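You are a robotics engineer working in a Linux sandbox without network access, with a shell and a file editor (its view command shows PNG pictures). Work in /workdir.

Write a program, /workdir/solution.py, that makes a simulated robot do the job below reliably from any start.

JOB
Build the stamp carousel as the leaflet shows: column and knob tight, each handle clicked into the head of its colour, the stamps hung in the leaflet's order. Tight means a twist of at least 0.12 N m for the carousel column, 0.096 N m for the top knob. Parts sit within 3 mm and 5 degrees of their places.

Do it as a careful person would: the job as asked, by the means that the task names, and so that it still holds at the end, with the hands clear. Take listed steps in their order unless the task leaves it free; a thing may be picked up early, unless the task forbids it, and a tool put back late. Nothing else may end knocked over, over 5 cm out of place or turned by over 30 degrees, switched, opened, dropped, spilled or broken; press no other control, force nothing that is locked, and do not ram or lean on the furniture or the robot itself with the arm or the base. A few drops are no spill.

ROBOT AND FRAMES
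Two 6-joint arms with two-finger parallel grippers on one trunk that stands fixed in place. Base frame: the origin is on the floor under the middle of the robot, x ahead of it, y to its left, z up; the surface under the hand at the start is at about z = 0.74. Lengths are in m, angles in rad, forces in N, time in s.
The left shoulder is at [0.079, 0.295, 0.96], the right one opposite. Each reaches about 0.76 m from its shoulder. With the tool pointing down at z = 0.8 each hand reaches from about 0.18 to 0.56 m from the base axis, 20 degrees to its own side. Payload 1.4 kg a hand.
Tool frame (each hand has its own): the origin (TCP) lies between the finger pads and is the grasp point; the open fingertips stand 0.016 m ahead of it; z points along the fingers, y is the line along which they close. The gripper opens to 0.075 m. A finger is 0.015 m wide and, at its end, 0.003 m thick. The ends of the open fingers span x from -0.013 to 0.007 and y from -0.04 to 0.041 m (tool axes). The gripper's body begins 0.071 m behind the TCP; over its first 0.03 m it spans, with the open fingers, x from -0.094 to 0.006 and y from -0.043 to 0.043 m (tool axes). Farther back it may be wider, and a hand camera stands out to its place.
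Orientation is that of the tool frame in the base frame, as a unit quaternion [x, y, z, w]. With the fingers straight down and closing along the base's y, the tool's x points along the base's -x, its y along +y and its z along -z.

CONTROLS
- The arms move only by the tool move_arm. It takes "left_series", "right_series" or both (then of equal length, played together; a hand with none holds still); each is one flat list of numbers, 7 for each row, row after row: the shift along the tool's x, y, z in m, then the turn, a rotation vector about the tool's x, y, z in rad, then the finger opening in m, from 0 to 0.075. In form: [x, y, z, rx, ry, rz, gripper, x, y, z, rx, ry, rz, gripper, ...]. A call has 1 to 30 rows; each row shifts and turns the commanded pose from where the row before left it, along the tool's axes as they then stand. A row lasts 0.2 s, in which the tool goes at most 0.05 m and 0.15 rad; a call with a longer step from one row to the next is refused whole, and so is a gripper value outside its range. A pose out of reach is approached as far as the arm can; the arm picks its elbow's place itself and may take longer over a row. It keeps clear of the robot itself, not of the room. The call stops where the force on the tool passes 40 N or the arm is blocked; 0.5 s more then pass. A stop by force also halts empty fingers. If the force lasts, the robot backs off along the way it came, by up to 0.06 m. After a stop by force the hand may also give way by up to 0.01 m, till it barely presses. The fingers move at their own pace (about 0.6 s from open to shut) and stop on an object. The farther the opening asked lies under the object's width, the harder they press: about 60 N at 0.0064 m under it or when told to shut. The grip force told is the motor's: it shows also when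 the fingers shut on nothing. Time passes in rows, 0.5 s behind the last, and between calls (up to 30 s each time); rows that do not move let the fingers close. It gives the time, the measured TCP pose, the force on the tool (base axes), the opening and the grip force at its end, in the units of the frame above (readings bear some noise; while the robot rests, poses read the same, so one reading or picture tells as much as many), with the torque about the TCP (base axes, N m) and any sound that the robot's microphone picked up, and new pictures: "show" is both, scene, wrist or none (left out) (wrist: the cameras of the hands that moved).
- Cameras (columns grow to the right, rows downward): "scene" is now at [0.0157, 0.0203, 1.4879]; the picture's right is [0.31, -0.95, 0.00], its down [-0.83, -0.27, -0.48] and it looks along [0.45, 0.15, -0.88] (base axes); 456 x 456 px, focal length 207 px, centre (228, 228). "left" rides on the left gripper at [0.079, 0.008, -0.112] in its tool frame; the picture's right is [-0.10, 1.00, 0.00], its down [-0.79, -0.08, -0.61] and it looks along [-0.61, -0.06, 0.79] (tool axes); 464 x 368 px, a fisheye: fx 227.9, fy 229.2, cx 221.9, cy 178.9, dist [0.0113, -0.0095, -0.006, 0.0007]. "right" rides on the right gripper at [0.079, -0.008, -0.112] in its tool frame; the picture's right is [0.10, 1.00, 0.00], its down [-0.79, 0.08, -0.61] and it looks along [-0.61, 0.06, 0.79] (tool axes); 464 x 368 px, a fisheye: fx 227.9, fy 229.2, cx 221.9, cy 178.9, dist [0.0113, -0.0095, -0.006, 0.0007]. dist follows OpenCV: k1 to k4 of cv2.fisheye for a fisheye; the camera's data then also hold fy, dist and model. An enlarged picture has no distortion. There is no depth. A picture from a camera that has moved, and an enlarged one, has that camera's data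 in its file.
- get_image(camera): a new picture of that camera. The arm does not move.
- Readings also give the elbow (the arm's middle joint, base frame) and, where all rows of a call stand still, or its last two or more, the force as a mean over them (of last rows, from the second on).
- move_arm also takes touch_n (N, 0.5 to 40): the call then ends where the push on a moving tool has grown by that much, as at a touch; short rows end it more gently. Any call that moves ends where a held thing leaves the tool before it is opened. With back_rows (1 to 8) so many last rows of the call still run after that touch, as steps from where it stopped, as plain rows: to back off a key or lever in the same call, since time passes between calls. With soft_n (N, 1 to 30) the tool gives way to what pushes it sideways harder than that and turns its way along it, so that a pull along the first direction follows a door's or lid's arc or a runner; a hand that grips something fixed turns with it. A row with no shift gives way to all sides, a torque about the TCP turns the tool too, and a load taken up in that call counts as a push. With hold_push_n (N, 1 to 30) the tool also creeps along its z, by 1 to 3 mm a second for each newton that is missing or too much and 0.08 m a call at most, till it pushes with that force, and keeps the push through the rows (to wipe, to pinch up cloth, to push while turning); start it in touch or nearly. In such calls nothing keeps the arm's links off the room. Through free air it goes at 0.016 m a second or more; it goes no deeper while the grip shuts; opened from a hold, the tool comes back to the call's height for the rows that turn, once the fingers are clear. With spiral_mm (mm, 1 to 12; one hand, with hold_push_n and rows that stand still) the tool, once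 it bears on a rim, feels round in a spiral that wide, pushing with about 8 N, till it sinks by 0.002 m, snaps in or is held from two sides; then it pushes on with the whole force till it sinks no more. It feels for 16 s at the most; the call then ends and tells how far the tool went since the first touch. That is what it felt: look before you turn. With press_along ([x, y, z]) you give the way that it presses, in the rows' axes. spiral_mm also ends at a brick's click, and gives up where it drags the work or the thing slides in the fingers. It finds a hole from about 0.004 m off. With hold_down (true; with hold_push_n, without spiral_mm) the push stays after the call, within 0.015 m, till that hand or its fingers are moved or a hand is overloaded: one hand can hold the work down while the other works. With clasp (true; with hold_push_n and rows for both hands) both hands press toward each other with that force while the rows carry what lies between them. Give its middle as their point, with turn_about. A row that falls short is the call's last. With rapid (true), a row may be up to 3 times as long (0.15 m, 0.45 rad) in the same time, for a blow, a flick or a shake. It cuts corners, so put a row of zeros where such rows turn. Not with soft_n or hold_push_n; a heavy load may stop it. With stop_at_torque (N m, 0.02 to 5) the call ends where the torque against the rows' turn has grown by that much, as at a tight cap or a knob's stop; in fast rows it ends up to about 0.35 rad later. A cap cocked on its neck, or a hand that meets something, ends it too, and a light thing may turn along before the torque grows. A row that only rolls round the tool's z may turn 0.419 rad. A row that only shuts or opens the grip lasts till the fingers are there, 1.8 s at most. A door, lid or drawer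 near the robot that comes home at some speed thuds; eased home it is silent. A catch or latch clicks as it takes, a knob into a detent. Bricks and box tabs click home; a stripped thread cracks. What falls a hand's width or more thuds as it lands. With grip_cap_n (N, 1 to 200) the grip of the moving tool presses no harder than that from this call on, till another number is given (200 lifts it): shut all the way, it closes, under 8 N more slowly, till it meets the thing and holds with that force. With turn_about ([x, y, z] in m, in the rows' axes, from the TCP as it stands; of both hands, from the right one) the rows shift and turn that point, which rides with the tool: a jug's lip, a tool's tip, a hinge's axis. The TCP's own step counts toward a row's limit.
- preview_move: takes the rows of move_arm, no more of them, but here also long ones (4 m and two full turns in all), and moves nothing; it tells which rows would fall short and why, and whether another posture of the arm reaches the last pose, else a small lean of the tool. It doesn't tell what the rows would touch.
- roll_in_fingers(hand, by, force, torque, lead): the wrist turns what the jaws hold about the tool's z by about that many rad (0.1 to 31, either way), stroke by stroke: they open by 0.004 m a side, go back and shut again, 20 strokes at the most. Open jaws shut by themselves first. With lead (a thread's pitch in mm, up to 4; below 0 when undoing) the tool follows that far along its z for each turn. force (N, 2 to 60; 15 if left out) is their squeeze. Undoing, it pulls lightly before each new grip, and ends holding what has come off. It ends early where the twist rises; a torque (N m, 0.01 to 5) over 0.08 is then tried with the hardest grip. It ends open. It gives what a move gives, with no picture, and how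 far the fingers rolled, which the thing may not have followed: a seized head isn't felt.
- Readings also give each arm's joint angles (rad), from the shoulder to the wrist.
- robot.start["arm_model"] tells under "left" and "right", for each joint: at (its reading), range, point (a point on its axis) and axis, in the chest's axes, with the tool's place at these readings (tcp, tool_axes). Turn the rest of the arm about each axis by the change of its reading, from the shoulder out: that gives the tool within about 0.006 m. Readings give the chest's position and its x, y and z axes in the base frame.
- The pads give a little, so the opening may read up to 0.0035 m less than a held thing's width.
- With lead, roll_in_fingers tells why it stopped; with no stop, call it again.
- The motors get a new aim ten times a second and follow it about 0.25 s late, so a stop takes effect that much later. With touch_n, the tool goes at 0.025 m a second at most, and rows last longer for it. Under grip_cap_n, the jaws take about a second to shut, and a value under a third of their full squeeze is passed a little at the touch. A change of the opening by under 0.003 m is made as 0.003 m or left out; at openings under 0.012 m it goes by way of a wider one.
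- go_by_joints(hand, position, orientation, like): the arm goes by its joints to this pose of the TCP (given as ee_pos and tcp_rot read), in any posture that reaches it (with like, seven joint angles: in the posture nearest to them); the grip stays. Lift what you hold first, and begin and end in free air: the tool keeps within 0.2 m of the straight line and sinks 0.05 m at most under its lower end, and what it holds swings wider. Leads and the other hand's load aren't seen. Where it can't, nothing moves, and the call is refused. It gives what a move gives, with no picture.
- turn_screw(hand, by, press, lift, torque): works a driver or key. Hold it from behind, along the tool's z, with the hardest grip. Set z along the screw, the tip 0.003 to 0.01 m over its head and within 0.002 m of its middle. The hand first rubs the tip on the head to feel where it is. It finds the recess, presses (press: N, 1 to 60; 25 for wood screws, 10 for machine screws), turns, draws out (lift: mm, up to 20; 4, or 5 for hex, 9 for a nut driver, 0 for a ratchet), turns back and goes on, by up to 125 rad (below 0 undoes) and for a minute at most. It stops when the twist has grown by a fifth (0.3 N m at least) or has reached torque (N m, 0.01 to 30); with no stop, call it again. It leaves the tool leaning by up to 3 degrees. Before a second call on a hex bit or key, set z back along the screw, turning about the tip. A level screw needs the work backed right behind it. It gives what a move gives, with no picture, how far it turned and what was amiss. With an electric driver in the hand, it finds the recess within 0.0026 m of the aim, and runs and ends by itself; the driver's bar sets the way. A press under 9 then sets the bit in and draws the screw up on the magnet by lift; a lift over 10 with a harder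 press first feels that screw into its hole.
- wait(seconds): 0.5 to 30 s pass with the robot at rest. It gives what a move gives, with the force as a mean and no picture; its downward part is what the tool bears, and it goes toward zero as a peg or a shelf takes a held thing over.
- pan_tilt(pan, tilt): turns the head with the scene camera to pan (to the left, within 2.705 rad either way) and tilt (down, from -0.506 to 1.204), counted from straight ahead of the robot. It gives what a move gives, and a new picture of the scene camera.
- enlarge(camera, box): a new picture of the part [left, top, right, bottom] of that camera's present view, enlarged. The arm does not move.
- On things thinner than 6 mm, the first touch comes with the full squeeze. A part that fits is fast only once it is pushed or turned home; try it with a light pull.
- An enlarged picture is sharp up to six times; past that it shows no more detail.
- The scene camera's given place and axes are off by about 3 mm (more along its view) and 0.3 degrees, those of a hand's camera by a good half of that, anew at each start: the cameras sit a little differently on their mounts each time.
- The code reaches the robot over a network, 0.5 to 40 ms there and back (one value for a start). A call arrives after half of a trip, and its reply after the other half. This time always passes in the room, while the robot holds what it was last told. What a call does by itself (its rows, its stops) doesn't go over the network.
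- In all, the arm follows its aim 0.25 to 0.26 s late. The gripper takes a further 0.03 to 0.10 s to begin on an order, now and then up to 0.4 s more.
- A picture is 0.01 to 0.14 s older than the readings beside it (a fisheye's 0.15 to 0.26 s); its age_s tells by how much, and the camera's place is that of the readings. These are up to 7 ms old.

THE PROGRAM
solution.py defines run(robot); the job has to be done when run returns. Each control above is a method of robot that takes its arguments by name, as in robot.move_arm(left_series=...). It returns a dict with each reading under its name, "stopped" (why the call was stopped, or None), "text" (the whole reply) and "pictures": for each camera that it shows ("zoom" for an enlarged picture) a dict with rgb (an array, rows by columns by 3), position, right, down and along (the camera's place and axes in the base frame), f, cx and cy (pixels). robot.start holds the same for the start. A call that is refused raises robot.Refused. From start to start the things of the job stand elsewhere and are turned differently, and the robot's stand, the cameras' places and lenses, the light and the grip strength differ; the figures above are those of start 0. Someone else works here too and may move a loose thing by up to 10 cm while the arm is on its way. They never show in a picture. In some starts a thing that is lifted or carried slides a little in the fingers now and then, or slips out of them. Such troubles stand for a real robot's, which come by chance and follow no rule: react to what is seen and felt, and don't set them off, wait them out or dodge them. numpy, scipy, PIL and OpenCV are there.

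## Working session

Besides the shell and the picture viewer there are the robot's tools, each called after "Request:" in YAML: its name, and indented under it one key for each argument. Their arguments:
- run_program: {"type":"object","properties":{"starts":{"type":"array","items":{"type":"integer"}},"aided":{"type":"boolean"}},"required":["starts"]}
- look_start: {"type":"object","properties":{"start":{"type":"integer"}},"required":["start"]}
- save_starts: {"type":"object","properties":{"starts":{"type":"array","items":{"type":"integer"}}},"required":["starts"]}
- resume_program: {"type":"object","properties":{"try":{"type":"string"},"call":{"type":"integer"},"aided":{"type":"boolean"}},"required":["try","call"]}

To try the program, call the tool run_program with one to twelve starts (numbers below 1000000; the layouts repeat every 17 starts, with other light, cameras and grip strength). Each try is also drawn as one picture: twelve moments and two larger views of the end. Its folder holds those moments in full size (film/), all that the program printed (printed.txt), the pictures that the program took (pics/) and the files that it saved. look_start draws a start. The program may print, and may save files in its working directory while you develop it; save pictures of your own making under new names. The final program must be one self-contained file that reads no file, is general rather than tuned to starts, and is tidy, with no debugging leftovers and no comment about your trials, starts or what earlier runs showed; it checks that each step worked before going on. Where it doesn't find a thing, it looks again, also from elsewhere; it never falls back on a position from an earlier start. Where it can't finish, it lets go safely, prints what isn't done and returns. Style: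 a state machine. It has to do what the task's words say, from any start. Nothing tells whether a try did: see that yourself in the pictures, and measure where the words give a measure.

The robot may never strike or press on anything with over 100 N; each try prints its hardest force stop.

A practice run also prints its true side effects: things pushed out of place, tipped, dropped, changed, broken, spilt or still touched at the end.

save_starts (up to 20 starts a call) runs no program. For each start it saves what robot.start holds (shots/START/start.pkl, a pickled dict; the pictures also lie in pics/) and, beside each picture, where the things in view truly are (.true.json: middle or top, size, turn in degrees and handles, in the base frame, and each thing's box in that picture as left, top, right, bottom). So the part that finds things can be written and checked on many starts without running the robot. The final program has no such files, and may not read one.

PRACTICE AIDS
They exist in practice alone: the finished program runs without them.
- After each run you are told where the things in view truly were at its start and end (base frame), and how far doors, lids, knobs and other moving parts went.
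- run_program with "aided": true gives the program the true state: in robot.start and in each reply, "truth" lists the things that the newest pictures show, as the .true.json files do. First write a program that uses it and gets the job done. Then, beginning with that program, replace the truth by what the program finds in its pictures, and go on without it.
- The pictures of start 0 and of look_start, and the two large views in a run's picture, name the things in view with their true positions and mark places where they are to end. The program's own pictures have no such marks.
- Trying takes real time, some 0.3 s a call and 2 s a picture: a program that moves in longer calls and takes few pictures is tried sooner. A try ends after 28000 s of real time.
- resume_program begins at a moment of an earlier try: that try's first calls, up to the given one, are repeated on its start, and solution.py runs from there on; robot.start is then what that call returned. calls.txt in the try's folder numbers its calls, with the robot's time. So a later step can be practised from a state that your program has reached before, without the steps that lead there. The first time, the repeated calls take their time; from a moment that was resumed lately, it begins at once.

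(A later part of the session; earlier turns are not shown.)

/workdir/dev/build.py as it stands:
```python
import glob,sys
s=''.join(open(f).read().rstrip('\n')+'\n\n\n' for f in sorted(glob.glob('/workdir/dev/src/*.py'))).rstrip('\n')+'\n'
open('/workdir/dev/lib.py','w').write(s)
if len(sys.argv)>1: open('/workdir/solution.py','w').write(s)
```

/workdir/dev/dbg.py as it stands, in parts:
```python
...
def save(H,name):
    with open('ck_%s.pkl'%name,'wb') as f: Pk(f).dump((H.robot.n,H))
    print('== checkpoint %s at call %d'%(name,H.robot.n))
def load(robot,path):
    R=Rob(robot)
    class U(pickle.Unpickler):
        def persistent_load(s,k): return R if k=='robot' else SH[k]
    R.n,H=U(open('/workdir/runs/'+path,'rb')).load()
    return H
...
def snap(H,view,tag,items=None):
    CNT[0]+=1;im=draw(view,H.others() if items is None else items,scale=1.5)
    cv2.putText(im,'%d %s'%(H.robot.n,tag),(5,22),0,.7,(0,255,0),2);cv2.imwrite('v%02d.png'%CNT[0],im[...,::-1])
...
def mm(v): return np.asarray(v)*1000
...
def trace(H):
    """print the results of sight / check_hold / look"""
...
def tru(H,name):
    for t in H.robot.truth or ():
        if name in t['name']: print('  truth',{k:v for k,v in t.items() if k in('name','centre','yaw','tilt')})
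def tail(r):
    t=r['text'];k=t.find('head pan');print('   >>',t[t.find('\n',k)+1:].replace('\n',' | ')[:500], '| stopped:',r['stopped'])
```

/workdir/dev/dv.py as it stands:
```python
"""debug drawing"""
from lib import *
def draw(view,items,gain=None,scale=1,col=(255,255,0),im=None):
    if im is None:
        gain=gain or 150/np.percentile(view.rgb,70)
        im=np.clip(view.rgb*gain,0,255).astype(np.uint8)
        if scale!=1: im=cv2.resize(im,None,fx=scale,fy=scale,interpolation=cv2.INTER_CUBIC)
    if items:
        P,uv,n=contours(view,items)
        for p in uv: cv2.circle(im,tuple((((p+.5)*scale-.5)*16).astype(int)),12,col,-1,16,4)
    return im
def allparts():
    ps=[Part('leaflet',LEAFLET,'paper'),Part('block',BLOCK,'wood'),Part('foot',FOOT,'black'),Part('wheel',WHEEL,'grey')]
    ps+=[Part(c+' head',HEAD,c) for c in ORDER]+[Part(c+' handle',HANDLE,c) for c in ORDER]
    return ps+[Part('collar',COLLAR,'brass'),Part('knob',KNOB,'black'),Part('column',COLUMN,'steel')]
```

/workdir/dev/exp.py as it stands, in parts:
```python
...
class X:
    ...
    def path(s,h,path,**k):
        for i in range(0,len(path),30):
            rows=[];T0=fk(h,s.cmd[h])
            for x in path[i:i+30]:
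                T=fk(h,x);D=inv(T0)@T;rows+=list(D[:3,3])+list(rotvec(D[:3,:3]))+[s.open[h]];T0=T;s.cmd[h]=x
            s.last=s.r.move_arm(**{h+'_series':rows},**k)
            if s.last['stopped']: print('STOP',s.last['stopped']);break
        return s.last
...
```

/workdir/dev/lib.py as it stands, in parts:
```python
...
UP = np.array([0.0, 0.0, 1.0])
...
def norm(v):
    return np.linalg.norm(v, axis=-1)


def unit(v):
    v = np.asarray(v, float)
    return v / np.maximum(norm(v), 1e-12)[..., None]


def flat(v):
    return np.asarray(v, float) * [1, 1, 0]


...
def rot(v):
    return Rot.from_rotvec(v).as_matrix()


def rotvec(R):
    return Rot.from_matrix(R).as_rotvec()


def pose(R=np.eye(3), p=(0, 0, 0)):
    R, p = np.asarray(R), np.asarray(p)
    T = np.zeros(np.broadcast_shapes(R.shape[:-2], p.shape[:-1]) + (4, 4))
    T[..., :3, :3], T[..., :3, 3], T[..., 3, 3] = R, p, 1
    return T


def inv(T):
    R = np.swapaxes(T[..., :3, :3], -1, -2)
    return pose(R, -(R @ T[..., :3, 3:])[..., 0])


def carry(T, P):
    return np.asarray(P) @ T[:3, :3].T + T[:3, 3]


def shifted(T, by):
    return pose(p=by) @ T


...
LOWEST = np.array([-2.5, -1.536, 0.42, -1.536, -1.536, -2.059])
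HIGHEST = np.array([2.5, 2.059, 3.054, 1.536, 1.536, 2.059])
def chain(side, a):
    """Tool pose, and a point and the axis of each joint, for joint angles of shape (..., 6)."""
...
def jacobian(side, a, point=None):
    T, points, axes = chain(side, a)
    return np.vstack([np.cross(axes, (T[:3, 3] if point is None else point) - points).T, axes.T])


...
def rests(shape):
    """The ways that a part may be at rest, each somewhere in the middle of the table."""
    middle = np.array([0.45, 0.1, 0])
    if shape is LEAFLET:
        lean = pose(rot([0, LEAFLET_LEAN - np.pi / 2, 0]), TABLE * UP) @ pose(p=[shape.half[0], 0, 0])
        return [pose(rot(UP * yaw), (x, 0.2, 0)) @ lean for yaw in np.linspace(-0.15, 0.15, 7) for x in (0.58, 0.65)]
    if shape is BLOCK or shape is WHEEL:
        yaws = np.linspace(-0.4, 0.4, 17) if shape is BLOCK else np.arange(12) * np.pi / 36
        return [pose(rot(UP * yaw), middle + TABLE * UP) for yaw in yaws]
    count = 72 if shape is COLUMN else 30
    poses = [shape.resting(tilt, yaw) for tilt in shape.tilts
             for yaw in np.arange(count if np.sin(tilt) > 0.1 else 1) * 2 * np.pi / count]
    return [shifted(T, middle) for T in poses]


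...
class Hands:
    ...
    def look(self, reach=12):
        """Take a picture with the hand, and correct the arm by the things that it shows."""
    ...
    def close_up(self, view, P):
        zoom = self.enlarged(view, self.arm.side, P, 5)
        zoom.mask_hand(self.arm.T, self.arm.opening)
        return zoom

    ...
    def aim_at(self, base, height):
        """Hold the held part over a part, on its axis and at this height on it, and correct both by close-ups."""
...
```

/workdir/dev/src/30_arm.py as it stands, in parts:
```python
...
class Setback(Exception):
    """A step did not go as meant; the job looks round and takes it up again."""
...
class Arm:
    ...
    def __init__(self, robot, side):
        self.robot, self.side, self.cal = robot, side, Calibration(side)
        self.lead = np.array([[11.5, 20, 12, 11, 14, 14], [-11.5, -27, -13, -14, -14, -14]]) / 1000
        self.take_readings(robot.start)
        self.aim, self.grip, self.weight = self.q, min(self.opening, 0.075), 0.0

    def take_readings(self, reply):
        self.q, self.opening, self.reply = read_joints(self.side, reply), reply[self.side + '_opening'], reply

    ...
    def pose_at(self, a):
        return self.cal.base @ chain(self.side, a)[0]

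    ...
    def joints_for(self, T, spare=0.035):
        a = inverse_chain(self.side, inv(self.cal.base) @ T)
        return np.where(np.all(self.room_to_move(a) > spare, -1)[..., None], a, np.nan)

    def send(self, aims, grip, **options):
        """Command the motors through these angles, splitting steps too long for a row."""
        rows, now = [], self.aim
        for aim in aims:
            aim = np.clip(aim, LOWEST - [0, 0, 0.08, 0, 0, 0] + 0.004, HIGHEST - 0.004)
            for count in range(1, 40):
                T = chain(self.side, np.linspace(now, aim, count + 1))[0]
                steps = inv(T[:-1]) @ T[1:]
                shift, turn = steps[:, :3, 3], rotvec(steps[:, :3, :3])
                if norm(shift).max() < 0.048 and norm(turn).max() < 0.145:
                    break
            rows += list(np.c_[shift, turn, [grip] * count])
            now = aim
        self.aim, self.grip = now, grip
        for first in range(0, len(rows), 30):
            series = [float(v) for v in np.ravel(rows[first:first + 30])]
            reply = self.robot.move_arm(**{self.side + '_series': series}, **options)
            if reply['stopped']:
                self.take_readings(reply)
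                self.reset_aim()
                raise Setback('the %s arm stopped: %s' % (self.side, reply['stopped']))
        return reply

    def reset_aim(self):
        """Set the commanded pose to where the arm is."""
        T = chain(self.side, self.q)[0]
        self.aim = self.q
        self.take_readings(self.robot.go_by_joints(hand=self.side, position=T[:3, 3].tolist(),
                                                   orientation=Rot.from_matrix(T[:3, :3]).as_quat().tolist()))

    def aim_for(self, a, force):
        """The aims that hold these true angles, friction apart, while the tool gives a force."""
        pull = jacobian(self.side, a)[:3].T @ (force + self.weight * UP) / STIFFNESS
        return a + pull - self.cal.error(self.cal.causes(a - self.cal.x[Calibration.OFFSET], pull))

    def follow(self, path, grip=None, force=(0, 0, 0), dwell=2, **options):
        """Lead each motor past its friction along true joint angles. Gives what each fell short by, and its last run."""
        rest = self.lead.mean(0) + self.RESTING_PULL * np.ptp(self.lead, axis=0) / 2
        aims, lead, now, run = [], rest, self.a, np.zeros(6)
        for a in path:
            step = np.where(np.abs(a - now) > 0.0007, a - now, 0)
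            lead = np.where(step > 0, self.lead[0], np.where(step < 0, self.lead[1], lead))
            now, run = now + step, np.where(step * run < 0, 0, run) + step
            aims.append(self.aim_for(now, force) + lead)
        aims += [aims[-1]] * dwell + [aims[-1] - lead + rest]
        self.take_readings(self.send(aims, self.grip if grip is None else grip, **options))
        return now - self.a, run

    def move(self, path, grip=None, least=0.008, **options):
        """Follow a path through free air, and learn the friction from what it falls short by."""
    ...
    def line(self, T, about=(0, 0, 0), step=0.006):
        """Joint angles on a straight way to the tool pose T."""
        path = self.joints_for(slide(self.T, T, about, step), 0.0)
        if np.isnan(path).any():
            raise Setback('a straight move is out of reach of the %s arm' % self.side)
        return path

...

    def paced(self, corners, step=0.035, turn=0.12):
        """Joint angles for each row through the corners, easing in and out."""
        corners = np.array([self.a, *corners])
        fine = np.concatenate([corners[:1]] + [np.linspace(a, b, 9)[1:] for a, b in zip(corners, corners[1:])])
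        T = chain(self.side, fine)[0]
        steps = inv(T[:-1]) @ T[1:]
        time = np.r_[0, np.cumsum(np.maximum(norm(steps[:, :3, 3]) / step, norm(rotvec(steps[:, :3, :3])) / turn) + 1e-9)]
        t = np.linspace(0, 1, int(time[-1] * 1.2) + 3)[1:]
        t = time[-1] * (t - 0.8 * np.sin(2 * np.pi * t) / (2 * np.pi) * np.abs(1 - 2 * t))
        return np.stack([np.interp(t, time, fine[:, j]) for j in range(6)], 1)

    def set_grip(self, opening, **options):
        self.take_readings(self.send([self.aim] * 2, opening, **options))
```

Request:
resume_program:
  try: "023_start0"
  call: 58

```text
start 0: the program ran to its end; ended at 268 s after 70 calls; force stops 0; side effects: sc column is still touched; picture: runs/024_start0/film.png
truly, at the start (base frame, m): carousel foot middle [0.418, 0.264, 0.757], turned -169.0 degrees; stamp wheel middle [0.442, 0.45, 0.752], turned -17.0 degrees; brass collar middle [0.395, 0.112, 0.745], turned -8.0 degrees; stamp head middle [0.341, 0.029, 0.752], turned -74.0 degrees; stamp head middle [0.315, 0.183, 0.752], turned 6.0 degrees; stamp head middle [0.288, 0.089, 0.752], turned 155.0 degrees; stamp head middle [0.631, -0.178, 0.752], turned -127.0 degrees; stamp head middle [0.644, -0.008, 0.752], turned -115.0 degrees; stamp head middle [0.336, -0.175, 0.752], turned 66.0 degrees; carousel column middle [0.5, 0.063, 0.751], turned 134.0 degrees; top knob middle [0.551, 0.052, 0.754], turned 13.0 degrees; stamp handle middle [0.468, 0.13, 0.752], turned 138.0 degrees; stamp handle middle [0.3, -0.073, 0.752], turned 83.0 degrees; stamp handle middle [0.544, 0.262, 0.752], turned -136.0 degrees; stamp handle middle [0.374, -0.074, 0.752], turned 45.0 degrees; stamp handle middle [0.542, 0.159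, 0.752], turned -82.0 degrees
truly, at the end (base frame, m): carousel foot middle [0.418, 0.264, 0.757], turned -169.0 degrees; stamp wheel middle [0.442, 0.45, 0.752], turned -17.0 degrees; brass collar middle [0.395, 0.112, 0.745], turned -8.0 degrees; stamp head middle [0.341, 0.029, 0.752], turned -74.0 degrees; stamp head middle [0.315, 0.183, 0.752], turned 6.0 degrees; stamp head middle [0.288, 0.089, 0.752], turned 155.0 degrees; stamp head middle [0.631, -0.178, 0.752], turned -127.0 degrees; stamp head middle [0.644, -0.008, 0.752], turned -115.0 degrees; stamp head middle [0.336, -0.175, 0.752], turned 66.0 degrees; carousel column middle [0.337, 0.336, 0.905], turned 104.0 degrees; top knob middle [0.551, 0.052, 0.754], turned 13.0 degrees; stamp handle middle [0.468, 0.13, 0.752], turned 138.0 degrees; stamp handle middle [0.3, -0.073, 0.752], turned 83.0 degrees; stamp handle middle [0.544, 0.262, 0.752], turned -136.0 degrees; stamp handle middle [0.374, -0.074, 0.752], turned 45.0 degrees; stamp handle middle [0.542, 0.159, 0.752], turned -82.0 degrees
[[ 13.1  14.7  13.   11.1  11.4   8.8]
 [ -8.1 -26.5 -11.4 -17.1 -14.9 -14.5]]
behind [0, 3]
[[ 5.5 -0.1  6.5  0.2  3.2  1.9  8.6  0.3  4.3]
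 [ 6.   7.2  9.5  5.1  0.7  8.  10.2  6.9  8.2]] others [0.  0.6 1.1 0.  1.  1.3]
pulse
[[-2.3  1.2  0.3  0.7 -0.5  1.6  1.4 -1.1  0.9 -2.7 -2.9 -2.9 -5.2 -4.9]
 [-2.1  3.9  6.   1.8  4.4  4.5 11.5 -0.7 -0.5 -0.  -2.8 -2.8 -1.7 -4.9]]
behind [2, 5]
[[ 2.1 -4.4  6.1 -0.5  2.  -3.8 -3.1 -3.3 -4.6]
 [-0.8  1.6 -0.3 -0.6  1.8 -1.   2.5  1.8 -0.8]] others [2.2 0.8 0.  2.1 1.1 0. ]
pulse
[[ 0.6  0.4  1.3 -0.1  0.   4.7  7.3 -0.5  0.  -0.1 -0.2 -0.4  0.3 -6.8]
 [-0.3  0.5  0.1  1.4  3.2  3.1  4.1  0.2  0.1  0.  -3.2 -2.8 -3.6 -3.2]]
behind [1, 4]
[[-6.  -5.5 -4.9 -7.6  2.9  0.1  0.8 -3.8 -1.3]
 [ 1.6  2.1 -0.6  0.5 -0.3  0.4  3.2  5.1  4.8]] others [2.4 0.  1.9 3.  0.  1.1]
pulse
[[-0.1  0.   0.2 -0.  -0.2  2.8 -0.  -0.  -0.  -0.3  0.1 -0.  -0.2 -4.4]
 [-1.8  0.3  3.2  3.3  0.8  3.9  3.7 -2.9  2.5 -1.1 -3.3 -2.9 -3.8 -6.6]]
```

```bash
cd /workdir; cat > solution.py <<'EOF'
import sys; sys.path.insert(0,'/workdir/dev')
from dbg import *
def run(robot):
    H=load(robot,'023_start0/ck_up.pkl');L=H.arm;rng=np.random.default_rng(0)
    L.weight=1.5;L.follow([L.a])
    def go(aims): L.take_readings(L.send(aims,0.0))
    a00=L.a
    for js in ([0,3],[2,4]):
      m=np.zeros(6);m[js]=1;half=np.ptp(L.lead,axis=0)/2
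      for name,prof in (('lin3',[-9,-6,-3,0,0]),('lin8',[-10.5,-9,-7.5,-6,-4.5,-3,-1.5,0,0]),('geo',[-12,-6,-3,-1.5,-.7,0,0]),('lin5',[-12,-6,0,0])):
        rest=L.aim.copy();a0=L.a;out=[]
        for k in range(8):
            d=rng.uniform(-.003,.003,6)*m
            back=rest+m*(-half-.014)+d
            go([back,back]+[rest+d+m*(half+p/1000) for p in prof]+[rest+d]);out.append(L.a-a0-d)
        out=mm(out)[:,js].T;print(js,name,out[0],'%.1f'%out[0].std(),out[1],'%.1f'%out[1].std())
      L.follow([a00])
EOF
```

```text
(no output)
```

Request:
resume_program:
  try: "023_start0"
  call: 58

```text
start 0: the program ran to its end; ended at 337 s after 67 calls; force stops 0; side effects: sc column is still touched; picture: runs/025_start0/film.png
truly, at the start (base frame, m): carousel foot middle [0.418, 0.264, 0.757], turned -169.0 degrees; stamp wheel middle [0.442, 0.45, 0.752], turned -17.0 degrees; brass collar middle [0.395, 0.112, 0.745], turned -8.0 degrees; stamp head middle [0.341, 0.029, 0.752], turned -74.0 degrees; stamp head middle [0.315, 0.183, 0.752], turned 6.0 degrees; stamp head middle [0.288, 0.089, 0.752], turned 155.0 degrees; stamp head middle [0.631, -0.178, 0.752], turned -127.0 degrees; stamp head middle [0.644, -0.008, 0.752], turned -115.0 degrees; stamp head middle [0.336, -0.175, 0.752], turned 66.0 degrees; carousel column middle [0.5, 0.063, 0.751], turned 134.0 degrees; top knob middle [0.551, 0.052, 0.754], turned 13.0 degrees; stamp handle middle [0.468, 0.13, 0.752], turned 138.0 degrees; stamp handle middle [0.3, -0.073, 0.752], turned 83.0 degrees; stamp handle middle [0.544, 0.262, 0.752], turned -136.0 degrees; stamp handle middle [0.374, -0.074, 0.752], turned 45.0 degrees; stamp handle middle [0.542, 0.159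, 0.752], turned -82.0 degrees
truly, at the end (base frame, m): carousel foot middle [0.418, 0.264, 0.757], turned -169.0 degrees; stamp wheel middle [0.442, 0.45, 0.752], turned -17.0 degrees; brass collar middle [0.395, 0.112, 0.745], turned -8.0 degrees; stamp head middle [0.341, 0.029, 0.752], turned -74.0 degrees; stamp head middle [0.315, 0.183, 0.752], turned 6.0 degrees; stamp head middle [0.288, 0.089, 0.752], turned 155.0 degrees; stamp head middle [0.631, -0.178, 0.752], turned -127.0 degrees; stamp head middle [0.644, -0.008, 0.752], turned -115.0 degrees; stamp head middle [0.336, -0.175, 0.752], turned 66.0 degrees; carousel column middle [0.34, 0.341, 0.9], turned 105.0 degrees; top knob middle [0.551, 0.052, 0.754], turned 13.0 degrees; stamp handle middle [0.468, 0.13, 0.752], turned 138.0 degrees; stamp handle middle [0.3, -0.073, 0.752], turned 83.0 degrees; stamp handle middle [0.544, 0.262, 0.752], turned -136.0 degrees; stamp handle middle [0.374, -0.074, 0.752], turned 45.0 degrees; stamp handle middle [0.542, 0.159, 0.752], turned -82.0 degrees
[0, 3] lin3 [4.5 3.7 5.7 2.9 7.5 7.6 5.2 2.9] 1.7 [4.5 3.8 6.9 5.1 4.2 0.1 5.2 2.4] 1.9
[0, 3] lin8 [ -3.5  -0.9  -3.5  -4.4  -3.   -7.4  -6.7 -11.1] 3.0 [3.2 4.5 1.2 5.5 6.6 8.1 8.6 8.9] 2.6
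[0, 3] geo [1.8 0.2 0.2 2.9 2.8 1.6 2.4 5.2] 1.5 [-0.3 -4.3 -0.2 -2.5 -3.6 -0.4 -6.4 -5. ] 2.2
[0, 3] lin5 [-2.6 -0.2 -0.2 -0.6 -1.6  1.5  1.3  0.1] 1.3 [-2.5  2.   6.1 -1.2  0.9  2.5  2.5 -0.5] 2.5
[2, 4] lin3 [-3.6  1.9  6.2  6.8  8.4  7.9  4.6 10.2] 4.1 [ 4.8  9.7 10.7  6.5  9.4 10.7  8.6  6.3] 2.1
[2, 4] lin8 [ 5.4  1.5  5.1  7.3  8.7  5.3 10.  11.9] 3.1 [2.1 6.2 1.7 3.4 2.  3.5 7.8 1.4] 2.2
[2, 4] geo [-1.8  0.8  1.  -4.2  4.   2.1  4.7  2.7] 2.8 [ 1.   2.   1.8 -0.3  1.3  0.1  4.6  5.5] 1.9
[2, 4] lin5 [ 0.8  0.8  0.8 -3.5 -3.3 -0.2 -0.6 -2.2] 1.7 [-6.3 -8.1 -2.7 -6.1 -8.6 -7.  -7.7 -5.7] 1.7
```

```bash
cd /workdir/runs/025_start0; ls; tail -3 calls.txt | cut -c1-900
```

```text
calls.txt
film
film.png
printed.txt
solution.py
123 333.9 s move_arm
124 335.8 s move_arm
125 337.1 s move_arm
```

```bash
cd /workdir; cat > solution.py <<'EOF'
import sys; sys.path.insert(0,'/workdir/dev')
from dbg import *
def run(robot):
    H=load(robot,'023_start0/ck_up.pkl');L=H.arm;rb=H.robot
    def raw(rows,n):
        T0=chain('left',L.q)[0]
        for k in range(n): L.take_readings(rb.move_arm(left_series=[float(v) for v in np.ravel(rows)]))
        D=inv(T0)@chain('left',L.q)[0];print(rows[0],len(rows)*n,'->',mm(D[:3,3]),mm(rotvec(D[:3,:3])))
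    raw([[0,.001,0,0,0,0,0]]*10,1)
    raw([[0,.00004,0,0,0,0,0]]*30,8)
    raw([[0,.00014,0,0,0,0,0]]*30,3)
    raw([[0,.0004,0,0,0,0,0]]*30,1)
    raw([[0,0,0,0,0,.005,0]]*10,1)
    raw([[0,0,0,0,0,.0004,0]]*30,3)
    raw([[0,0,0,0,0,.0014,0]]*30,1)
    raw([[0,0,0,0,0,.00004,0]]*30,12)
EOF
```

```text
(no output)
```

Request:
resume_program:
  try: "023_start0"
  call: 58

```text
start 0: the program ran to its end; ended at 368 s after 30 calls; force stops 0; side effects: sc column is still touched; picture: runs/026_start0/film.png
truly, at the start (base frame, m): carousel foot middle [0.418, 0.264, 0.757], turned -169.0 degrees; stamp wheel middle [0.442, 0.45, 0.752], turned -17.0 degrees; brass collar middle [0.395, 0.112, 0.745], turned -8.0 degrees; stamp head middle [0.341, 0.029, 0.752], turned -74.0 degrees; stamp head middle [0.315, 0.183, 0.752], turned 6.0 degrees; stamp head middle [0.288, 0.089, 0.752], turned 155.0 degrees; stamp head middle [0.631, -0.178, 0.752], turned -127.0 degrees; stamp head middle [0.644, -0.008, 0.752], turned -115.0 degrees; stamp head middle [0.336, -0.175, 0.752], turned 66.0 degrees; carousel column middle [0.5, 0.063, 0.751], turned 134.0 degrees; top knob middle [0.551, 0.052, 0.754], turned 13.0 degrees; stamp handle middle [0.468, 0.13, 0.752], turned 138.0 degrees; stamp handle middle [0.3, -0.073, 0.752], turned 83.0 degrees; stamp handle middle [0.544, 0.262, 0.752], turned -136.0 degrees; stamp handle middle [0.374, -0.074, 0.752], turned 45.0 degrees; stamp handle middle [0.542, 0.159, 0.752], turned -82.0 degrees
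truly, at the end (base frame, m): carousel foot middle [0.418, 0.264, 0.757], turned -169.0 degrees; stamp wheel middle [0.442, 0.45, 0.752], turned -17.0 degrees; brass collar middle [0.395, 0.112, 0.745], turned -8.0 degrees; stamp head middle [0.341, 0.029, 0.752], turned -74.0 degrees; stamp head middle [0.315, 0.183, 0.752], turned 6.0 degrees; stamp head middle [0.288, 0.089, 0.752], turned 155.0 degrees; stamp head middle [0.631, -0.178, 0.752], turned -127.0 degrees; stamp head middle [0.644, -0.008, 0.752], turned -115.0 degrees; stamp head middle [0.336, -0.175, 0.752], turned 66.0 degrees; carousel column middle [0.345, 0.372, 0.902], turned 99.0 degrees; top knob middle [0.551, 0.052, 0.754], turned 13.0 degrees; stamp handle middle [0.468, 0.13, 0.752], turned 138.0 degrees; stamp handle middle [0.3, -0.073, 0.752], turned 83.0 degrees; stamp handle middle [0.544, 0.262, 0.752], turned -136.0 degrees; stamp handle middle [0.374, -0.074, 0.752], turned 45.0 degrees; stamp handle middle [0.542, 0.159, 0.752], turned -82.0 degrees
[0, 0.001, 0, 0, 0, 0, 0] 10 -> [ 1.5  7.4 -0.2] [ -0.1  -0.4 -13.3]
[0, 4e-05, 0, 0, 0, 0, 0] 240 -> [-1.9  2.2 -1.4] [-2.7 -6.1 -2.3]
[0, 0.00014, 0, 0, 0, 0, 0] 90 -> [ 0.7  7.6 -0.5] [-1.2 -1.4  4.1]
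[0, 0.0004, 0, 0, 0, 0, 0] 30 -> [ 0.6 11.2 -0.3] [-1.1 -2.2  0.5]
[0, 0, 0, 0, 0, 0.005, 0] 10 -> [-0.   2.5 -0.1] [ 0.1 -0.  42.6]
[0, 0, 0, 0, 0, 0.0004, 0] 90 -> [-0.9  1.2 -0.2] [-0.3 -0.4 35.5]
[0, 0, 0, 0, 0, 0.0014, 0] 30 -> [-0.5  0.6  0.1] [ 0.2 -0.3 32.3]
[0, 0, 0, 0, 0, 4e-05, 0] 360 -> [-0.1 -0.4  0.7] [1.7 4.  3.8]
```

```bash
cd /workdir/dev; python3 - <<'EOF'
s=open('src/30_arm.py').read()
old=s[s.index("    def send(self, aims, grip, **options):"):s.index("    def aim_for(self, a, force):")]
new='''    def send(self, aims, grip, **options):
        """Command the motors through these angles. Long steps are split, and no rounding of a row is left to add up."""
        rows = []
        for aim in aims:
            aim = np.clip(aim, LOWEST - [0, 0, 0.08, 0, 0, 0] + 0.004, HIGHEST - 0.004)
            for count in range(1, 40):
                T = chain(self.side, np.linspace(self.aim, aim, count + 1))[0]
                steps = inv(T[:-1]) @ T[1:]
                if norm(steps[:, :3, 3]).max() < 0.048 and norm(rotvec(steps[:, :3, :3])).max() < 0.145:
                    break
            for goal in T[1:]:
                step = inv(self.told) @ goal
                rows.append(np.r_[step[:3, 3], rotvec(step[:3, :3]), grip].round(4))
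                self.told = self.told @ pose(rot(rows[-1][3:6]), rows[-1][:3])
            self.aim = aim
        self.grip = grip
        for first in range(0, len(rows), 30):
            self.take_readings(self.robot.move_arm(**{self.side + '_series': np.ravel(rows[first:first + 30]).tolist()}, **options))
            if self.reply['stopped']:
                reason = self.reply['stopped']
                self.reset_aim()
                raise Setback('the %s arm stopped: %s' % (self.side, reason))

    def reset_aim(self):
        """Set the commanded pose to where the arm is."""
        T = chain(self.side, self.q)[0]
        position, orientation = T[:3, 3].round(4), Rot.from_matrix(T[:3, :3]).as_quat().round(4)
        self.aim, self.told = self.q, pose(Rot.from_quat(orientation).as_matrix(), position)
        self.take_readings(self.robot.go_by_joints(hand=self.side, position=position.tolist(), orientation=orientation.tolist()))

'''
s=s.replace(old,new)
s=s.replace("self.take_readings(self.send(aims, self.grip if grip is None else grip, **options))","self.send(aims, self.grip if grip is None else grip, **options)")
s=s.replace("self.take_readings(self.send([self.aim] * 2, opening, **options))","self.send([self.aim] * 2, opening, **options)")
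s=s.replace("        self.aim, self.grip, self.weight = self.q, min(self.opening, 0.075), 0.0\n","        self.grip, self.weight = min(self.opening, 0.075), 0.0\n        self.reset_aim()\n")
open('src/30_arm.py','w').write(s)
EOF
python3 build.py; cd ..
cat > solution.py <<'EOF'
import sys; sys.path.insert(0,'/workdir/dev')
from dbg import *
def run(robot):
    H=load(robot,'023_start0/ck_up.pkl');L=H.arm;rng=np.random.default_rng(0)
    L.reset_aim();L.weight=1.5;L.follow([L.a])
    def go(aims): L.send(aims,0.0)
    a00=L.a
    for js in ([0,3],[2,4],[1,5]):
      m=np.zeros(6);m[js]=1;half=np.array([10,20,13,12,11,10])/1000
      for name,prof in (('lin3',[-9,-6,-3,0,0]),('lin8',[-10.5,-9,-7.5,-6,-4.5,-3,-1.5,0,0]),('geo',[-12,-6,-3,-1.5,-.7,0,0]),('lin5',[-12,-6,0,0])):
        rest=L.aim_for(a00,np.zeros(3));a0=a00;out=[]
        for k in range(8):
            d=rng.uniform(-.003,.003,6)*m
            back=rest+m*(-half-.014)+d
            go([back,back]+[rest+d+m*(half+p/1000) for p in prof]+[rest+d]);out.append(L.a-a0-d)
        out=mm(out)[:,js].T;print(js,name,out[0],'%.1f'%out[0].std(),out[1],'%.1f'%out[1].std())
      L.follow([a00])
EOF
```

```text
(no output)
```

Request:
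resume_program:
  try: "023_start0"
  call: 58

```text
start 0: the program ran to its end; ended at 416 s after 101 calls; force stops 0; side effects: sc column is still touched; picture: runs/027_start0/film.png
truly, at the start (base frame, m): carousel foot middle [0.418, 0.264, 0.757], turned -169.0 degrees; stamp wheel middle [0.442, 0.45, 0.752], turned -17.0 degrees; brass collar middle [0.395, 0.112, 0.745], turned -8.0 degrees; stamp head middle [0.341, 0.029, 0.752], turned -74.0 degrees; stamp head middle [0.315, 0.183, 0.752], turned 6.0 degrees; stamp head middle [0.288, 0.089, 0.752], turned 155.0 degrees; stamp head middle [0.631, -0.178, 0.752], turned -127.0 degrees; stamp head middle [0.644, -0.008, 0.752], turned -115.0 degrees; stamp head middle [0.336, -0.175, 0.752], turned 66.0 degrees; carousel column middle [0.5, 0.063, 0.751], turned 134.0 degrees; top knob middle [0.551, 0.052, 0.754], turned 13.0 degrees; stamp handle middle [0.468, 0.13, 0.752], turned 138.0 degrees; stamp handle middle [0.3, -0.073, 0.752], turned 83.0 degrees; stamp handle middle [0.544, 0.262, 0.752], turned -136.0 degrees; stamp handle middle [0.374, -0.074, 0.752], turned 45.0 degrees; stamp handle middle [0.542, 0.159, 0.752], turned -82.0 degrees
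truly, at the end (base frame, m): carousel foot middle [0.418, 0.264, 0.757], turned -169.0 degrees; stamp wheel middle [0.442, 0.45, 0.752], turned -17.0 degrees; brass collar middle [0.395, 0.112, 0.745], turned -8.0 degrees; stamp head middle [0.341, 0.029, 0.752], turned -74.0 degrees; stamp head middle [0.315, 0.183, 0.752], turned 6.0 degrees; stamp head middle [0.288, 0.089, 0.752], turned 155.0 degrees; stamp head middle [0.631, -0.178, 0.752], turned -127.0 degrees; stamp head middle [0.644, -0.008, 0.752], turned -115.0 degrees; stamp head middle [0.336, -0.175, 0.752], turned 66.0 degrees; carousel column middle [0.345, 0.339, 0.902], turned 105.0 degrees; top knob middle [0.551, 0.052, 0.754], turned 13.0 degrees; stamp handle middle [0.468, 0.13, 0.752], turned 138.0 degrees; stamp handle middle [0.3, -0.073, 0.752], turned 83.0 degrees; stamp handle middle [0.544, 0.262, 0.752], turned -136.0 degrees; stamp handle middle [0.374, -0.074, 0.752], turned 45.0 degrees; stamp handle middle [0.542, 0.159, 0.752], turned -82.0 degrees
[0, 3] lin3 [-1.6 -2.  -4.1 -0.4 -0.9 -1.9 -1.9 -1.3] 1.0 [7.6 4.  5.6 1.4 1.5 4.9 1.6 3.5] 2.1
[0, 3] lin8 [-1.7 -0.  -3.2 -0.9 -2.2  0.3  0.9 -3. ] 1.5 [ 2.4 -1.2  5.7  4.6  3.7  6.7  7.9  5.5] 2.7
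[0, 3] geo [-1.1 -2.3 -3.6 -2.7 -2.1 -3.4 -3.  -0.4] 1.0 [4.  4.  6.2 5.8 5.6 8.7 3.6 8.1] 1.8
[0, 3] lin5 [-2.7  0.5  0.4 -1.5 -0.7  0.2  1.2  0.7] 1.2 [10.9 12.3 10.5  5.5  7.9  5.7  6.3  5. ] 2.7
[2, 4] lin3 [-5.9 -3.1 -4.7 -0.9 -4.5 -3.5 -1.1 -3.7] 1.6 [-0.4  1.4  0.2  1.   0.8  0.5 -0.1 -0. ] 0.6
[2, 4] lin8 [-3.4 -5.7 -1.6 -5.  -2.5 -5.4  0.2  1.1] 2.4 [ 2.9 -0.9 -0.6  1.8  1.4  0.7  4.9  4.1] 2.0
[2, 4] geo [ 0.8  1.3  2.3 -1.7 -1.  -3.7 -1.5  0.9] 1.9 [ 0.  -1.3  1.1  3.5 -0.2  0.9  4.1 -2.6] 2.1
[2, 4] lin5 [-8.4 -5.  -0.1 -4.4  0.8  0.7  1.4 -3.8] 3.3 [ 0.  -2.5 -3.7 -3.3 -1.9 -0.3 -0.8 -2.3] 1.3
[1, 5] lin3 [5.4 3.7 3.8 2.  3.7 6.3 4.9 5.7] 1.3 [ 6.4 11.7  6.5  8.7  9.3  6.4 10.   6.3] 1.9
[1, 5] lin8 [ 4.2  8.1  6.5  5.8 12.7 11.   9.9  6.5] 2.7 [10.1  8.3  8.2  9.   5.5  9.3  8.4 11. ] 1.5
[1, 5] geo [ 8.7 13.7 12.3  9.2  7.1 12.1 10.2 10.5] 2.0 [ 8.3 11.5  8.   8.1  6.6  7.4  7.8  9.3] 1.4
[1, 5] lin5 [12.  11.1  9.9  6.2  6.   7.4 11.4 13.5] 2.7 [ 6.3  8.2  8.   8.9 10.  10.7  7.   8.3] 1.4
```

```bash
cd /workdir/dev; python3 - <<'EOF'
s=open('src/30_arm.py').read()
new='''    def take_aim(self, tip, goal, within=0.0004):
        """Set the arm so that the shoulder alone would lower a point of the tool to the goal. Gives the angles there.

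        Short steps stick, so a joint that is off backs away and takes a run-up."""
        for left in range(8, -1, -1):
            a = self.a
            point = carry(chain(self.side, a)[0], tip)
            J = self.cal.base[:3, :3] @ jacobian(self.side, a, point)[:3]
            levers = np.cross(unit(J[:, 0]), unit(J[:, 1])) @ J
            used = [0, 1, 3 if abs(levers[3]) > 0.5 * abs(levers[2]) else 2]
            step = np.zeros(6)
            step[used] = np.linalg.solve(J[:, used], goal - carry(self.cal.base, point))
            levers[:2] = norm(J[:, 0]), 0
            off = np.abs(step * levers) > within * (1 + (left < 4) / 2)
            if not left or not off.any():
                return a + step * (np.arange(6) == 1)
            run_up = 0.004 * off * np.where(J[2] > 0.02, 1, -1)
            self.move([a + step * off + k * run_up for k in (3, 3, 2, 1, 0)], dwell=1)

    def paced('''
s=s.replace("    def paced(",new)
open('src/30_arm.py','w').write(s)
EOF
python3 build.py; cd ..
cat > solution.py <<'EOF'
import sys; sys.path.insert(0,'/workdir/dev')
from dbg import *
def run(robot):
    H=load(robot,'023_start0/ck_up.pkl');L=H.arm;rb=H.robot;trace(H);F=H.room['foot'];p=H.held
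    L.reset_aim();L.weight=1.5;a=L.a
    for s in (1,-1,1,-1,1,-1): L.move(np.linspace(L.a,a+s*.01,4)[1:])
    print(mm(L.lead).ravel())
    tool=H.aim_at(F,.037);tip=H.hold[:3,3]
    def st(tag): print(tag,mm(carry(inv(F.T),(L.T@H.hold)[:3,3])),mm((L.T@H.hold)[:2,2]),rb.n)
    st('aimed')
    a=L.take_aim(tip,carry(F.T,.0333*UP));st('on arc');print(mm(carry(inv(F.T),carry(L.pose_at(a),tip))),mm(a-L.a))
    path=[*np.linspace(L.a,a,4)[1:]]
    L.follow(path);st('dipped')
    for k in range(3):
        T=L.T;T=shifted(T,flat(F.place-carry(T,tip))-.003*UP)
        L.follow(L.line(T,tip,.0015),force=-1.0*UP);st('down')
    L.follow([L.a],force=-5*UP);st('pushed');tru(H,'column');v=H.look();st('looked');snap(H,H.close_up(v,F.place+np.array([(.03,.03,.04),(-.03,-.03,.02)])),'in');save(H,'in')
EOF
```

```text
(no output)
```

Request:
resume_program:
  try: "023_start0"
  call: 58
  aided: true

```text
start 0: the program ran to its end; ended at 213 s after 19 calls; force stops 0; side effects: sc column is still touched; picture: runs/028_start0/film.png
truly, at the start (base frame, m): carousel foot middle [0.418, 0.264, 0.757], turned -169.0 degrees; stamp wheel middle [0.442, 0.45, 0.752], turned -17.0 degrees; brass collar middle [0.395, 0.112, 0.745], turned -8.0 degrees; stamp head middle [0.341, 0.029, 0.752], turned -74.0 degrees; stamp head middle [0.315, 0.183, 0.752], turned 6.0 degrees; stamp head middle [0.288, 0.089, 0.752], turned 155.0 degrees; stamp head middle [0.631, -0.178, 0.752], turned -127.0 degrees; stamp head middle [0.644, -0.008, 0.752], turned -115.0 degrees; stamp head middle [0.336, -0.175, 0.752], turned 66.0 degrees; carousel column middle [0.5, 0.063, 0.751], turned 134.0 degrees; top knob middle [0.551, 0.052, 0.754], turned 13.0 degrees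; stamp handle middle [0.468, 0.13, 0.752], turned 138.0 degrees; stamp handle middle [0.3, -0.073, 0.752], turned 83.0 degrees; stamp handle middle [0.544, 0.262, 0.752], turned -136.0 degrees; stamp handle middle [0.374, -0.074, 0.752], turned 45.0 degrees; stamp handle middle [0.542, 0.159, 0.752], turned -82.0 degrees
truly, at the end (base frame, m): carousel foot middle [0.418, 0.264, 0.757], turned -169.0 degrees; stamp wheel middle [0.442, 0.45, 0.752], turned -17.0 degrees; brass collar middle [0.395, 0.112, 0.745], turned -8.0 degrees; stamp head middle [0.341, 0.029, 0.752], turned -74.0 degrees; stamp head middle [0.315, 0.183, 0.752], turned 6.0 degrees; stamp head middle [0.288, 0.089, 0.752], turned 155.0 degrees; stamp head middle [0.631, -0.178, 0.752], turned -127.0 degrees; stamp head middle [0.644, -0.008, 0.752], turned -115.0 degrees; stamp head middle [0.336, -0.175, 0.752], turned 66.0 degrees; carousel column middle [0.418, 0.264, 0.838], turned 97.0 degrees; top knob middle [0.551, 0.052, 0.754], turned 13.0 degrees; stamp handle middle [0.468, 0.13, 0.752], turned 138.0 degrees; stamp handle middle [0.3, -0.073, 0.752], turned 83.0 degrees; stamp handle middle [0.544, 0.262, 0.752], turned -136.0 degrees; stamp handle middle [0.374, -0.074, 0.752], turned 45.0 degrees; stamp handle middle [0.542, 0.159, 0.752], turned -82.0 degrees
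[  9.7  19.7  11.1   8.   10.4   9.4 -11.4 -22.5 -12.3 -14.2 -10.1 -11.5]
  [66] locate 0.88 [ 0.6  0.6 -0.1 -2.1  5.8 -0.7]
  [67] hold 0.87 [-1.   0.4 -0.7  0.6 -0.7  0. ]
  [67] sight foot 1.00 [ 0.1  0.2  0.  -0. ]
aimed [-0.1 -0.  37.6] [1.8 0.2] 68
on arc [ 2.3 -0.2 37.6] [-5.6  2.2] 70
[-0.   0.  33.3] [ 0.  12.8  0.   0.   0.   0. ]
dipped [-0.4  0.3 32.3] [ 8.6 -0. ] 71
down [ 0.2  0.5 27.4] [9.7 0.1] 72
down [-0.5  0.6 27.6] [11.5 -0.2] 73
down [-0.8  0.1 27.5] [12.4 -1.6] 74
pushed [-0.4  0.4 27.7] [11.  -1.8] 75
  truth {'name': 'carousel column', 'centre': [0.418, 0.264, 0.838], 'yaw': 97.0, 'tilt': 0}
  [76] locate 0.90 [-0.4  0.1  0.2  0.6 -2.8 -0.2]
looked [-0.4  0.5 27.8] [ 7.9 -2.7] 76
== checkpoint in at call 77
```

```bash
cd /workdir; cat > solution.py <<'EOF'
import sys; sys.path.insert(0,'/workdir/dev')
from dbg import *
def run(robot):
    H=load(robot,'028_start0/ck_in.pkl');L=H.arm;rb=H.robot;trace(H);F=H.room['foot'];p=H.held
    tip=H.hold[:3,3];g=H.grasp
    def z(): return carry(inv(F.T),(L.T@H.hold)[:3,3])
    def twist(by,force,pitch=0.0,grip=None):
        T=L.T@H.hold;yaw=np.arctan2(T[1,0],T[0,0]);t=np.linspace(0,1,int(abs(by)/.13)+2)[1:]
        P=pose(rot((yaw+by*t)[:,None]*UP),flat(F.T[:3,3])+(T[2,3]+pitch*by*t/(2*np.pi))[:,None]*UP)
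        path=L.joints_for(P@inv(H.hold),0.0);assert not np.isnan(path).any()
        sh,run=L.follow(path,grip,force=-force*UP);return sh
    def span(s): return (L.cal.x[17]+s*1.9-L.a[5])
    print(L.a,span(1),span(-1))
    s=twist(span(1),1);print('back',mm(z()),mm(s),L.a[5])
    for k in range(10):
        for j in range(2):
            s=twist(span(-1)/(2-j),3,.00125);print(k,mm(z()),mm(s),mm((L.T@H.hold)[:2,2]),L.reply['left_ft_torque'][2],rb.n)
            if 'crack' in L.reply['text'] or 'click' in L.reply['text']: tail(L.reply)
        if s[5]<-.012: break
        w=L.weight;L.weight=0;L.set_grip(.03);z0=z()[2];twist(span(1),0);L.set_grip(0.0);print('   regrip dz',mm(z()[2]-z0),mm(z()))
        H.hold=inv(L.T)@shifted(L.T@H.hold,(z0-z()[2])*UP)
    v=H.look();tru(H,'column');tru(H,'foot');save(H,'tight')
EOF
```

```text
(no output)
```

Request:
resume_program:
  try: "028_start0"
  call: 77
  aided: true

```text
start 0: the program ran to its end; ended at 226 s after 4 calls; force stops 0; side effects: sc column is still touched; picture: runs/029_start0/film.png
truly, at the start (base frame, m): carousel foot middle [0.418, 0.264, 0.757], turned -169.0 degrees; stamp wheel middle [0.442, 0.45, 0.752], turned -17.0 degrees; brass collar middle [0.395, 0.112, 0.745], turned -8.0 degrees; stamp head middle [0.341, 0.029, 0.752], turned -74.0 degrees; stamp head middle [0.315, 0.183, 0.752], turned 6.0 degrees; stamp head middle [0.288, 0.089, 0.752], turned 155.0 degrees; stamp head middle [0.631, -0.178, 0.752], turned -127.0 degrees; stamp head middle [0.644, -0.008, 0.752], turned -115.0 degrees; stamp head middle [0.336, -0.175, 0.752], turned 66.0 degrees; carousel column middle [0.5, 0.063, 0.751], turned 134.0 degrees; top knob middle [0.551, 0.052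, 0.754], turned 13.0 degrees; stamp handle middle [0.468, 0.13, 0.752], turned 138.0 degrees; stamp handle middle [0.3, -0.073, 0.752], turned 83.0 degrees; stamp handle middle [0.544, 0.262, 0.752], turned -136.0 degrees; stamp handle middle [0.374, -0.074, 0.752], turned 45.0 degrees; stamp handle middle [0.542, 0.159, 0.752], turned -82.0 degrees
truly, at the end (base frame, m): carousel foot middle [0.417, 0.271, 0.757], turned -149.0 degrees; stamp wheel middle [0.442, 0.45, 0.752], turned -17.0 degrees; brass collar middle [0.395, 0.112, 0.745], turned -8.0 degrees; stamp head middle [0.341, 0.029, 0.752], turned -74.0 degrees; stamp head middle [0.315, 0.183, 0.752], turned 6.0 degrees; stamp head middle [0.288, 0.089, 0.752], turned 155.0 degrees; stamp head middle [0.631, -0.178, 0.752], turned -127.0 degrees; stamp head middle [0.644, -0.008, 0.752], turned -115.0 degrees; stamp head middle [0.336, -0.175, 0.752], turned 66.0 degrees; carousel column middle [0.417, 0.271, 0.837], turned -93.0 degrees; top knob middle [0.551, 0.052, 0.754], turned 13.0 degrees; stamp handle middle [0.468, 0.13, 0.752], turned 138.0 degrees; stamp handle middle [0.3, -0.073, 0.752], turned 83.0 degrees; stamp handle middle [0.544, 0.262, 0.752], turned -136.0 degrees; stamp handle middle [0.374, -0.074, 0.752], turned 45.0 degrees; stamp handle middle [0.542, 0.159, 0.752], turned -82.0 degrees
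[-0.1  0.6  1.6  1.   0.  -0.1] 1.9836391150676005 -1.8163608849323993
back [-1.1 10.1 27.5] [ -2.5   2.1   1.7  -1.2 -37.3  42. ] 1.7541309201132134
0 [-1.2  7.6 27.3] [-11.1  -1.6   1.8  -7.  -12.7   4.5] [  5.7 -13.7] 0.05 79
0 [ 0.7  8.  27.1] [-12.9   1.1  -3.4   4.1 -13.1 -12.1] [ -4.4 -12.6] 0.0 80
  [81] locate 0.72 [-1.  -0.2 -1.  -2.4  2.8 -0.7]
  truth {'name': 'carousel column', 'centre': [0.417, 0.271, 0.837], 'yaw': -93.0, 'tilt': 0}
  truth {'name': 'carousel foot', 'centre': [0.417, 0.271, 0.757], 'yaw': -149.0, 'tilt': 0}
== checkpoint tight at call 81
```

```bash
cd /workdir; python3 - <<'EOF'
s=open('solution.py').read()
s=s.replace("    s=twist(span(1),1);print('back',mm(z()),mm(s),L.a[5])\n","")
s=s.replace("s[5]<-.012","s[5]<-.022").replace("range(10)","range(12)")
open('solution.py','w').write(s)
EOF
```

```text
(no output)
```

Request:
resume_program:
  try: "028_start0"
  call: 77
  aided: true

```text
start 0: the program ran to its end; ended at 347 s after 45 calls; force stops 0; side effects: sc column is still touched; picture: runs/030_start0/film.png
truly, at the start (base frame, m): carousel foot middle [0.418, 0.264, 0.757], turned -169.0 degrees; stamp wheel middle [0.442, 0.45, 0.752], turned -17.0 degrees; brass collar middle [0.395, 0.112, 0.745], turned -8.0 degrees; stamp head middle [0.341, 0.029, 0.752], turned -74.0 degrees; stamp head middle [0.315, 0.183, 0.752], turned 6.0 degrees; stamp head middle [0.288, 0.089, 0.752], turned 155.0 degrees; stamp head middle [0.631, -0.178, 0.752], turned -127.0 degrees; stamp head middle [0.644, -0.008, 0.752], turned -115.0 degrees; stamp head middle [0.336, -0.175, 0.752], turned 66.0 degrees; carousel column middle [0.5, 0.063, 0.751], turned 134.0 degrees; top knob middle [0.551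, 0.052, 0.754], turned 13.0 degrees; stamp handle middle [0.468, 0.13, 0.752], turned 138.0 degrees; stamp handle middle [0.3, -0.073, 0.752], turned 83.0 degrees; stamp handle middle [0.544, 0.262, 0.752], turned -136.0 degrees; stamp handle middle [0.374, -0.074, 0.752], turned 45.0 degrees; stamp handle middle [0.542, 0.159, 0.752], turned -82.0 degrees
truly, at the end (base frame, m): carousel foot middle [0.418, 0.264, 0.757], turned -169.0 degrees; stamp wheel middle [0.442, 0.45, 0.752], turned -17.0 degrees; brass collar middle [0.395, 0.112, 0.745], turned -8.0 degrees; stamp head middle [0.341, 0.029, 0.752], turned -74.0 degrees; stamp head middle [0.315, 0.183, 0.752], turned 6.0 degrees; stamp head middle [0.288, 0.089, 0.752], turned 155.0 degrees; stamp head middle [0.631, -0.178, 0.752], turned -127.0 degrees; stamp head middle [0.644, -0.008, 0.752], turned -115.0 degrees; stamp head middle [0.336, -0.175, 0.752], turned 66.0 degrees; carousel column middle [0.418, 0.264, 0.833], turned 97.0 degrees; top knob middle [0.551, 0.052, 0.754], turned 13.0 degrees; stamp handle middle [0.468, 0.13, 0.752], turned 138.0 degrees; stamp handle middle [0.3, -0.073, 0.752], turned 83.0 degrees; stamp handle middle [0.544, 0.262, 0.752], turned -136.0 degrees; stamp handle middle [0.374, -0.074, 0.752], turned 45.0 degrees; stamp handle middle [0.542, 0.159, 0.752], turned -82.0 degrees
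[-0.1  0.6  1.6  1.   0.  -0.1] 1.9836391150676005 -1.8163608849323993
0 [ 1.1  0.2 27.8] [-2.5  2.5 -2.3  5.1  1.6 -3.4] [-4.9  2.5] -0.04 78
0 [ 1.5  0.7 27.6] [ -3.1  -3.3   4.2   1.9   1.4 -10.3] [-2.6  1.5] 0.05 79
   regrip dz -1.73936111752937 [-0.7  1.5 25.7]
1 [ 1.5  0.6 27.4] [-1.4 -4.9  9.  -4.8 -2.3 -7.4] [-0.1 -2.3] 0.03 84
1 [ 1.2 -2.  27.2] [-3.   1.2  0.7  4.1 11.3 -5.3] [-3.6 12.1] 0.09 85
   regrip dz -1.8681106790887636 [ 0.3  1.2 25.2]
2 [ 1.4  0.9 26.9] [-2.1 -6.4 10.9 -6.7 -1.6 -3.7] [ 1.4 -1.7] 0.03 90
2 [ 1.1 -1.9 26.6] [-3.5  1.5  0.1  4.5 11.4 -3.9] [-3.5 12.3] -0.02 91
   regrip dz -1.2287127892537386 [-0.7  1.3 25.7]
3 [ 1.9  0.7 26.6] [-1.8 -6.4 10.6 -4.8 -2.1 -6.7] [-0.2 -2. ] 0.07 96
3 [ 0.8 -2.4 26.3] [-1.2 -0.4  2.2  2.7 10.8 -9.5] [-2.2 11.3] 0.02 97
   regrip dz -1.7453546852775892 [-1.1  1.3 24.4]
4 [ 1.5 -0.  25.8] [-0.2 -7.4 11.9 -6.9 -1.2 -6.1] [ 1.7 -1.4] 0.04 102
4 [ 0.4 -2.2 25.9] [ 0.1 -1.4  5.5 -2.9  8.5 -8.2] [0.6 8.4] 0.02 103
   regrip dz -1.291985279391672 [-0.8  1.7 23.7]
5 [ 1.2  0.9 24.9] [-2.9 -6.9 11.7 -8.2 -1.3 -7.3] [ 2.6 -1.5] 0.03 108
5 [ 0.8 -1.5 24.7] [-1.9 -1.   3.8 -0.1  8.4 -6.2] [-0.9  8.5] 0.01 109
   regrip dz -1.7495287814394134 [-1.2  1.3 22.8]
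6 [ 1.7  0.1 24. ] [ 0.8 -7.6 11.2 -5.3 -3.3 -4.9] [ 0.8 -3.4] -0.02 114
6 [ 0.7 -1.9 24. ] [-1.7  0.4  2.8  0.7 10.1 -8.9] [-1.6 10.5] 0.05 115
   regrip dz -1.833637892269091 [-0.5  1.5 21.7]
7 [ 0.8 -0.6 22.9] [ -2.2 -10.8  15.4 -11.6  -1.7 -39. ] [ 6.2 -2.3] 0.28 120
7 [ 0.6 -2.5 23.1] [ -3.2  -0.1   5.1   2.3  15.5 -40.7] [-3.9 16.4] 0.35 121
  [122] locate 0.88 [-0.4 -0.2 -1.4 -3.   2.4 -0.5]
  truth {'name': 'carousel column', 'centre': [0.418, 0.264, 0.833], 'yaw': 97.0, 'tilt': 0}
  truth {'name': 'carousel foot', 'centre': [0.418, 0.264, 0.757], 'yaw': -169.0, 'tilt': 0}
== checkpoint tight at call 122
```

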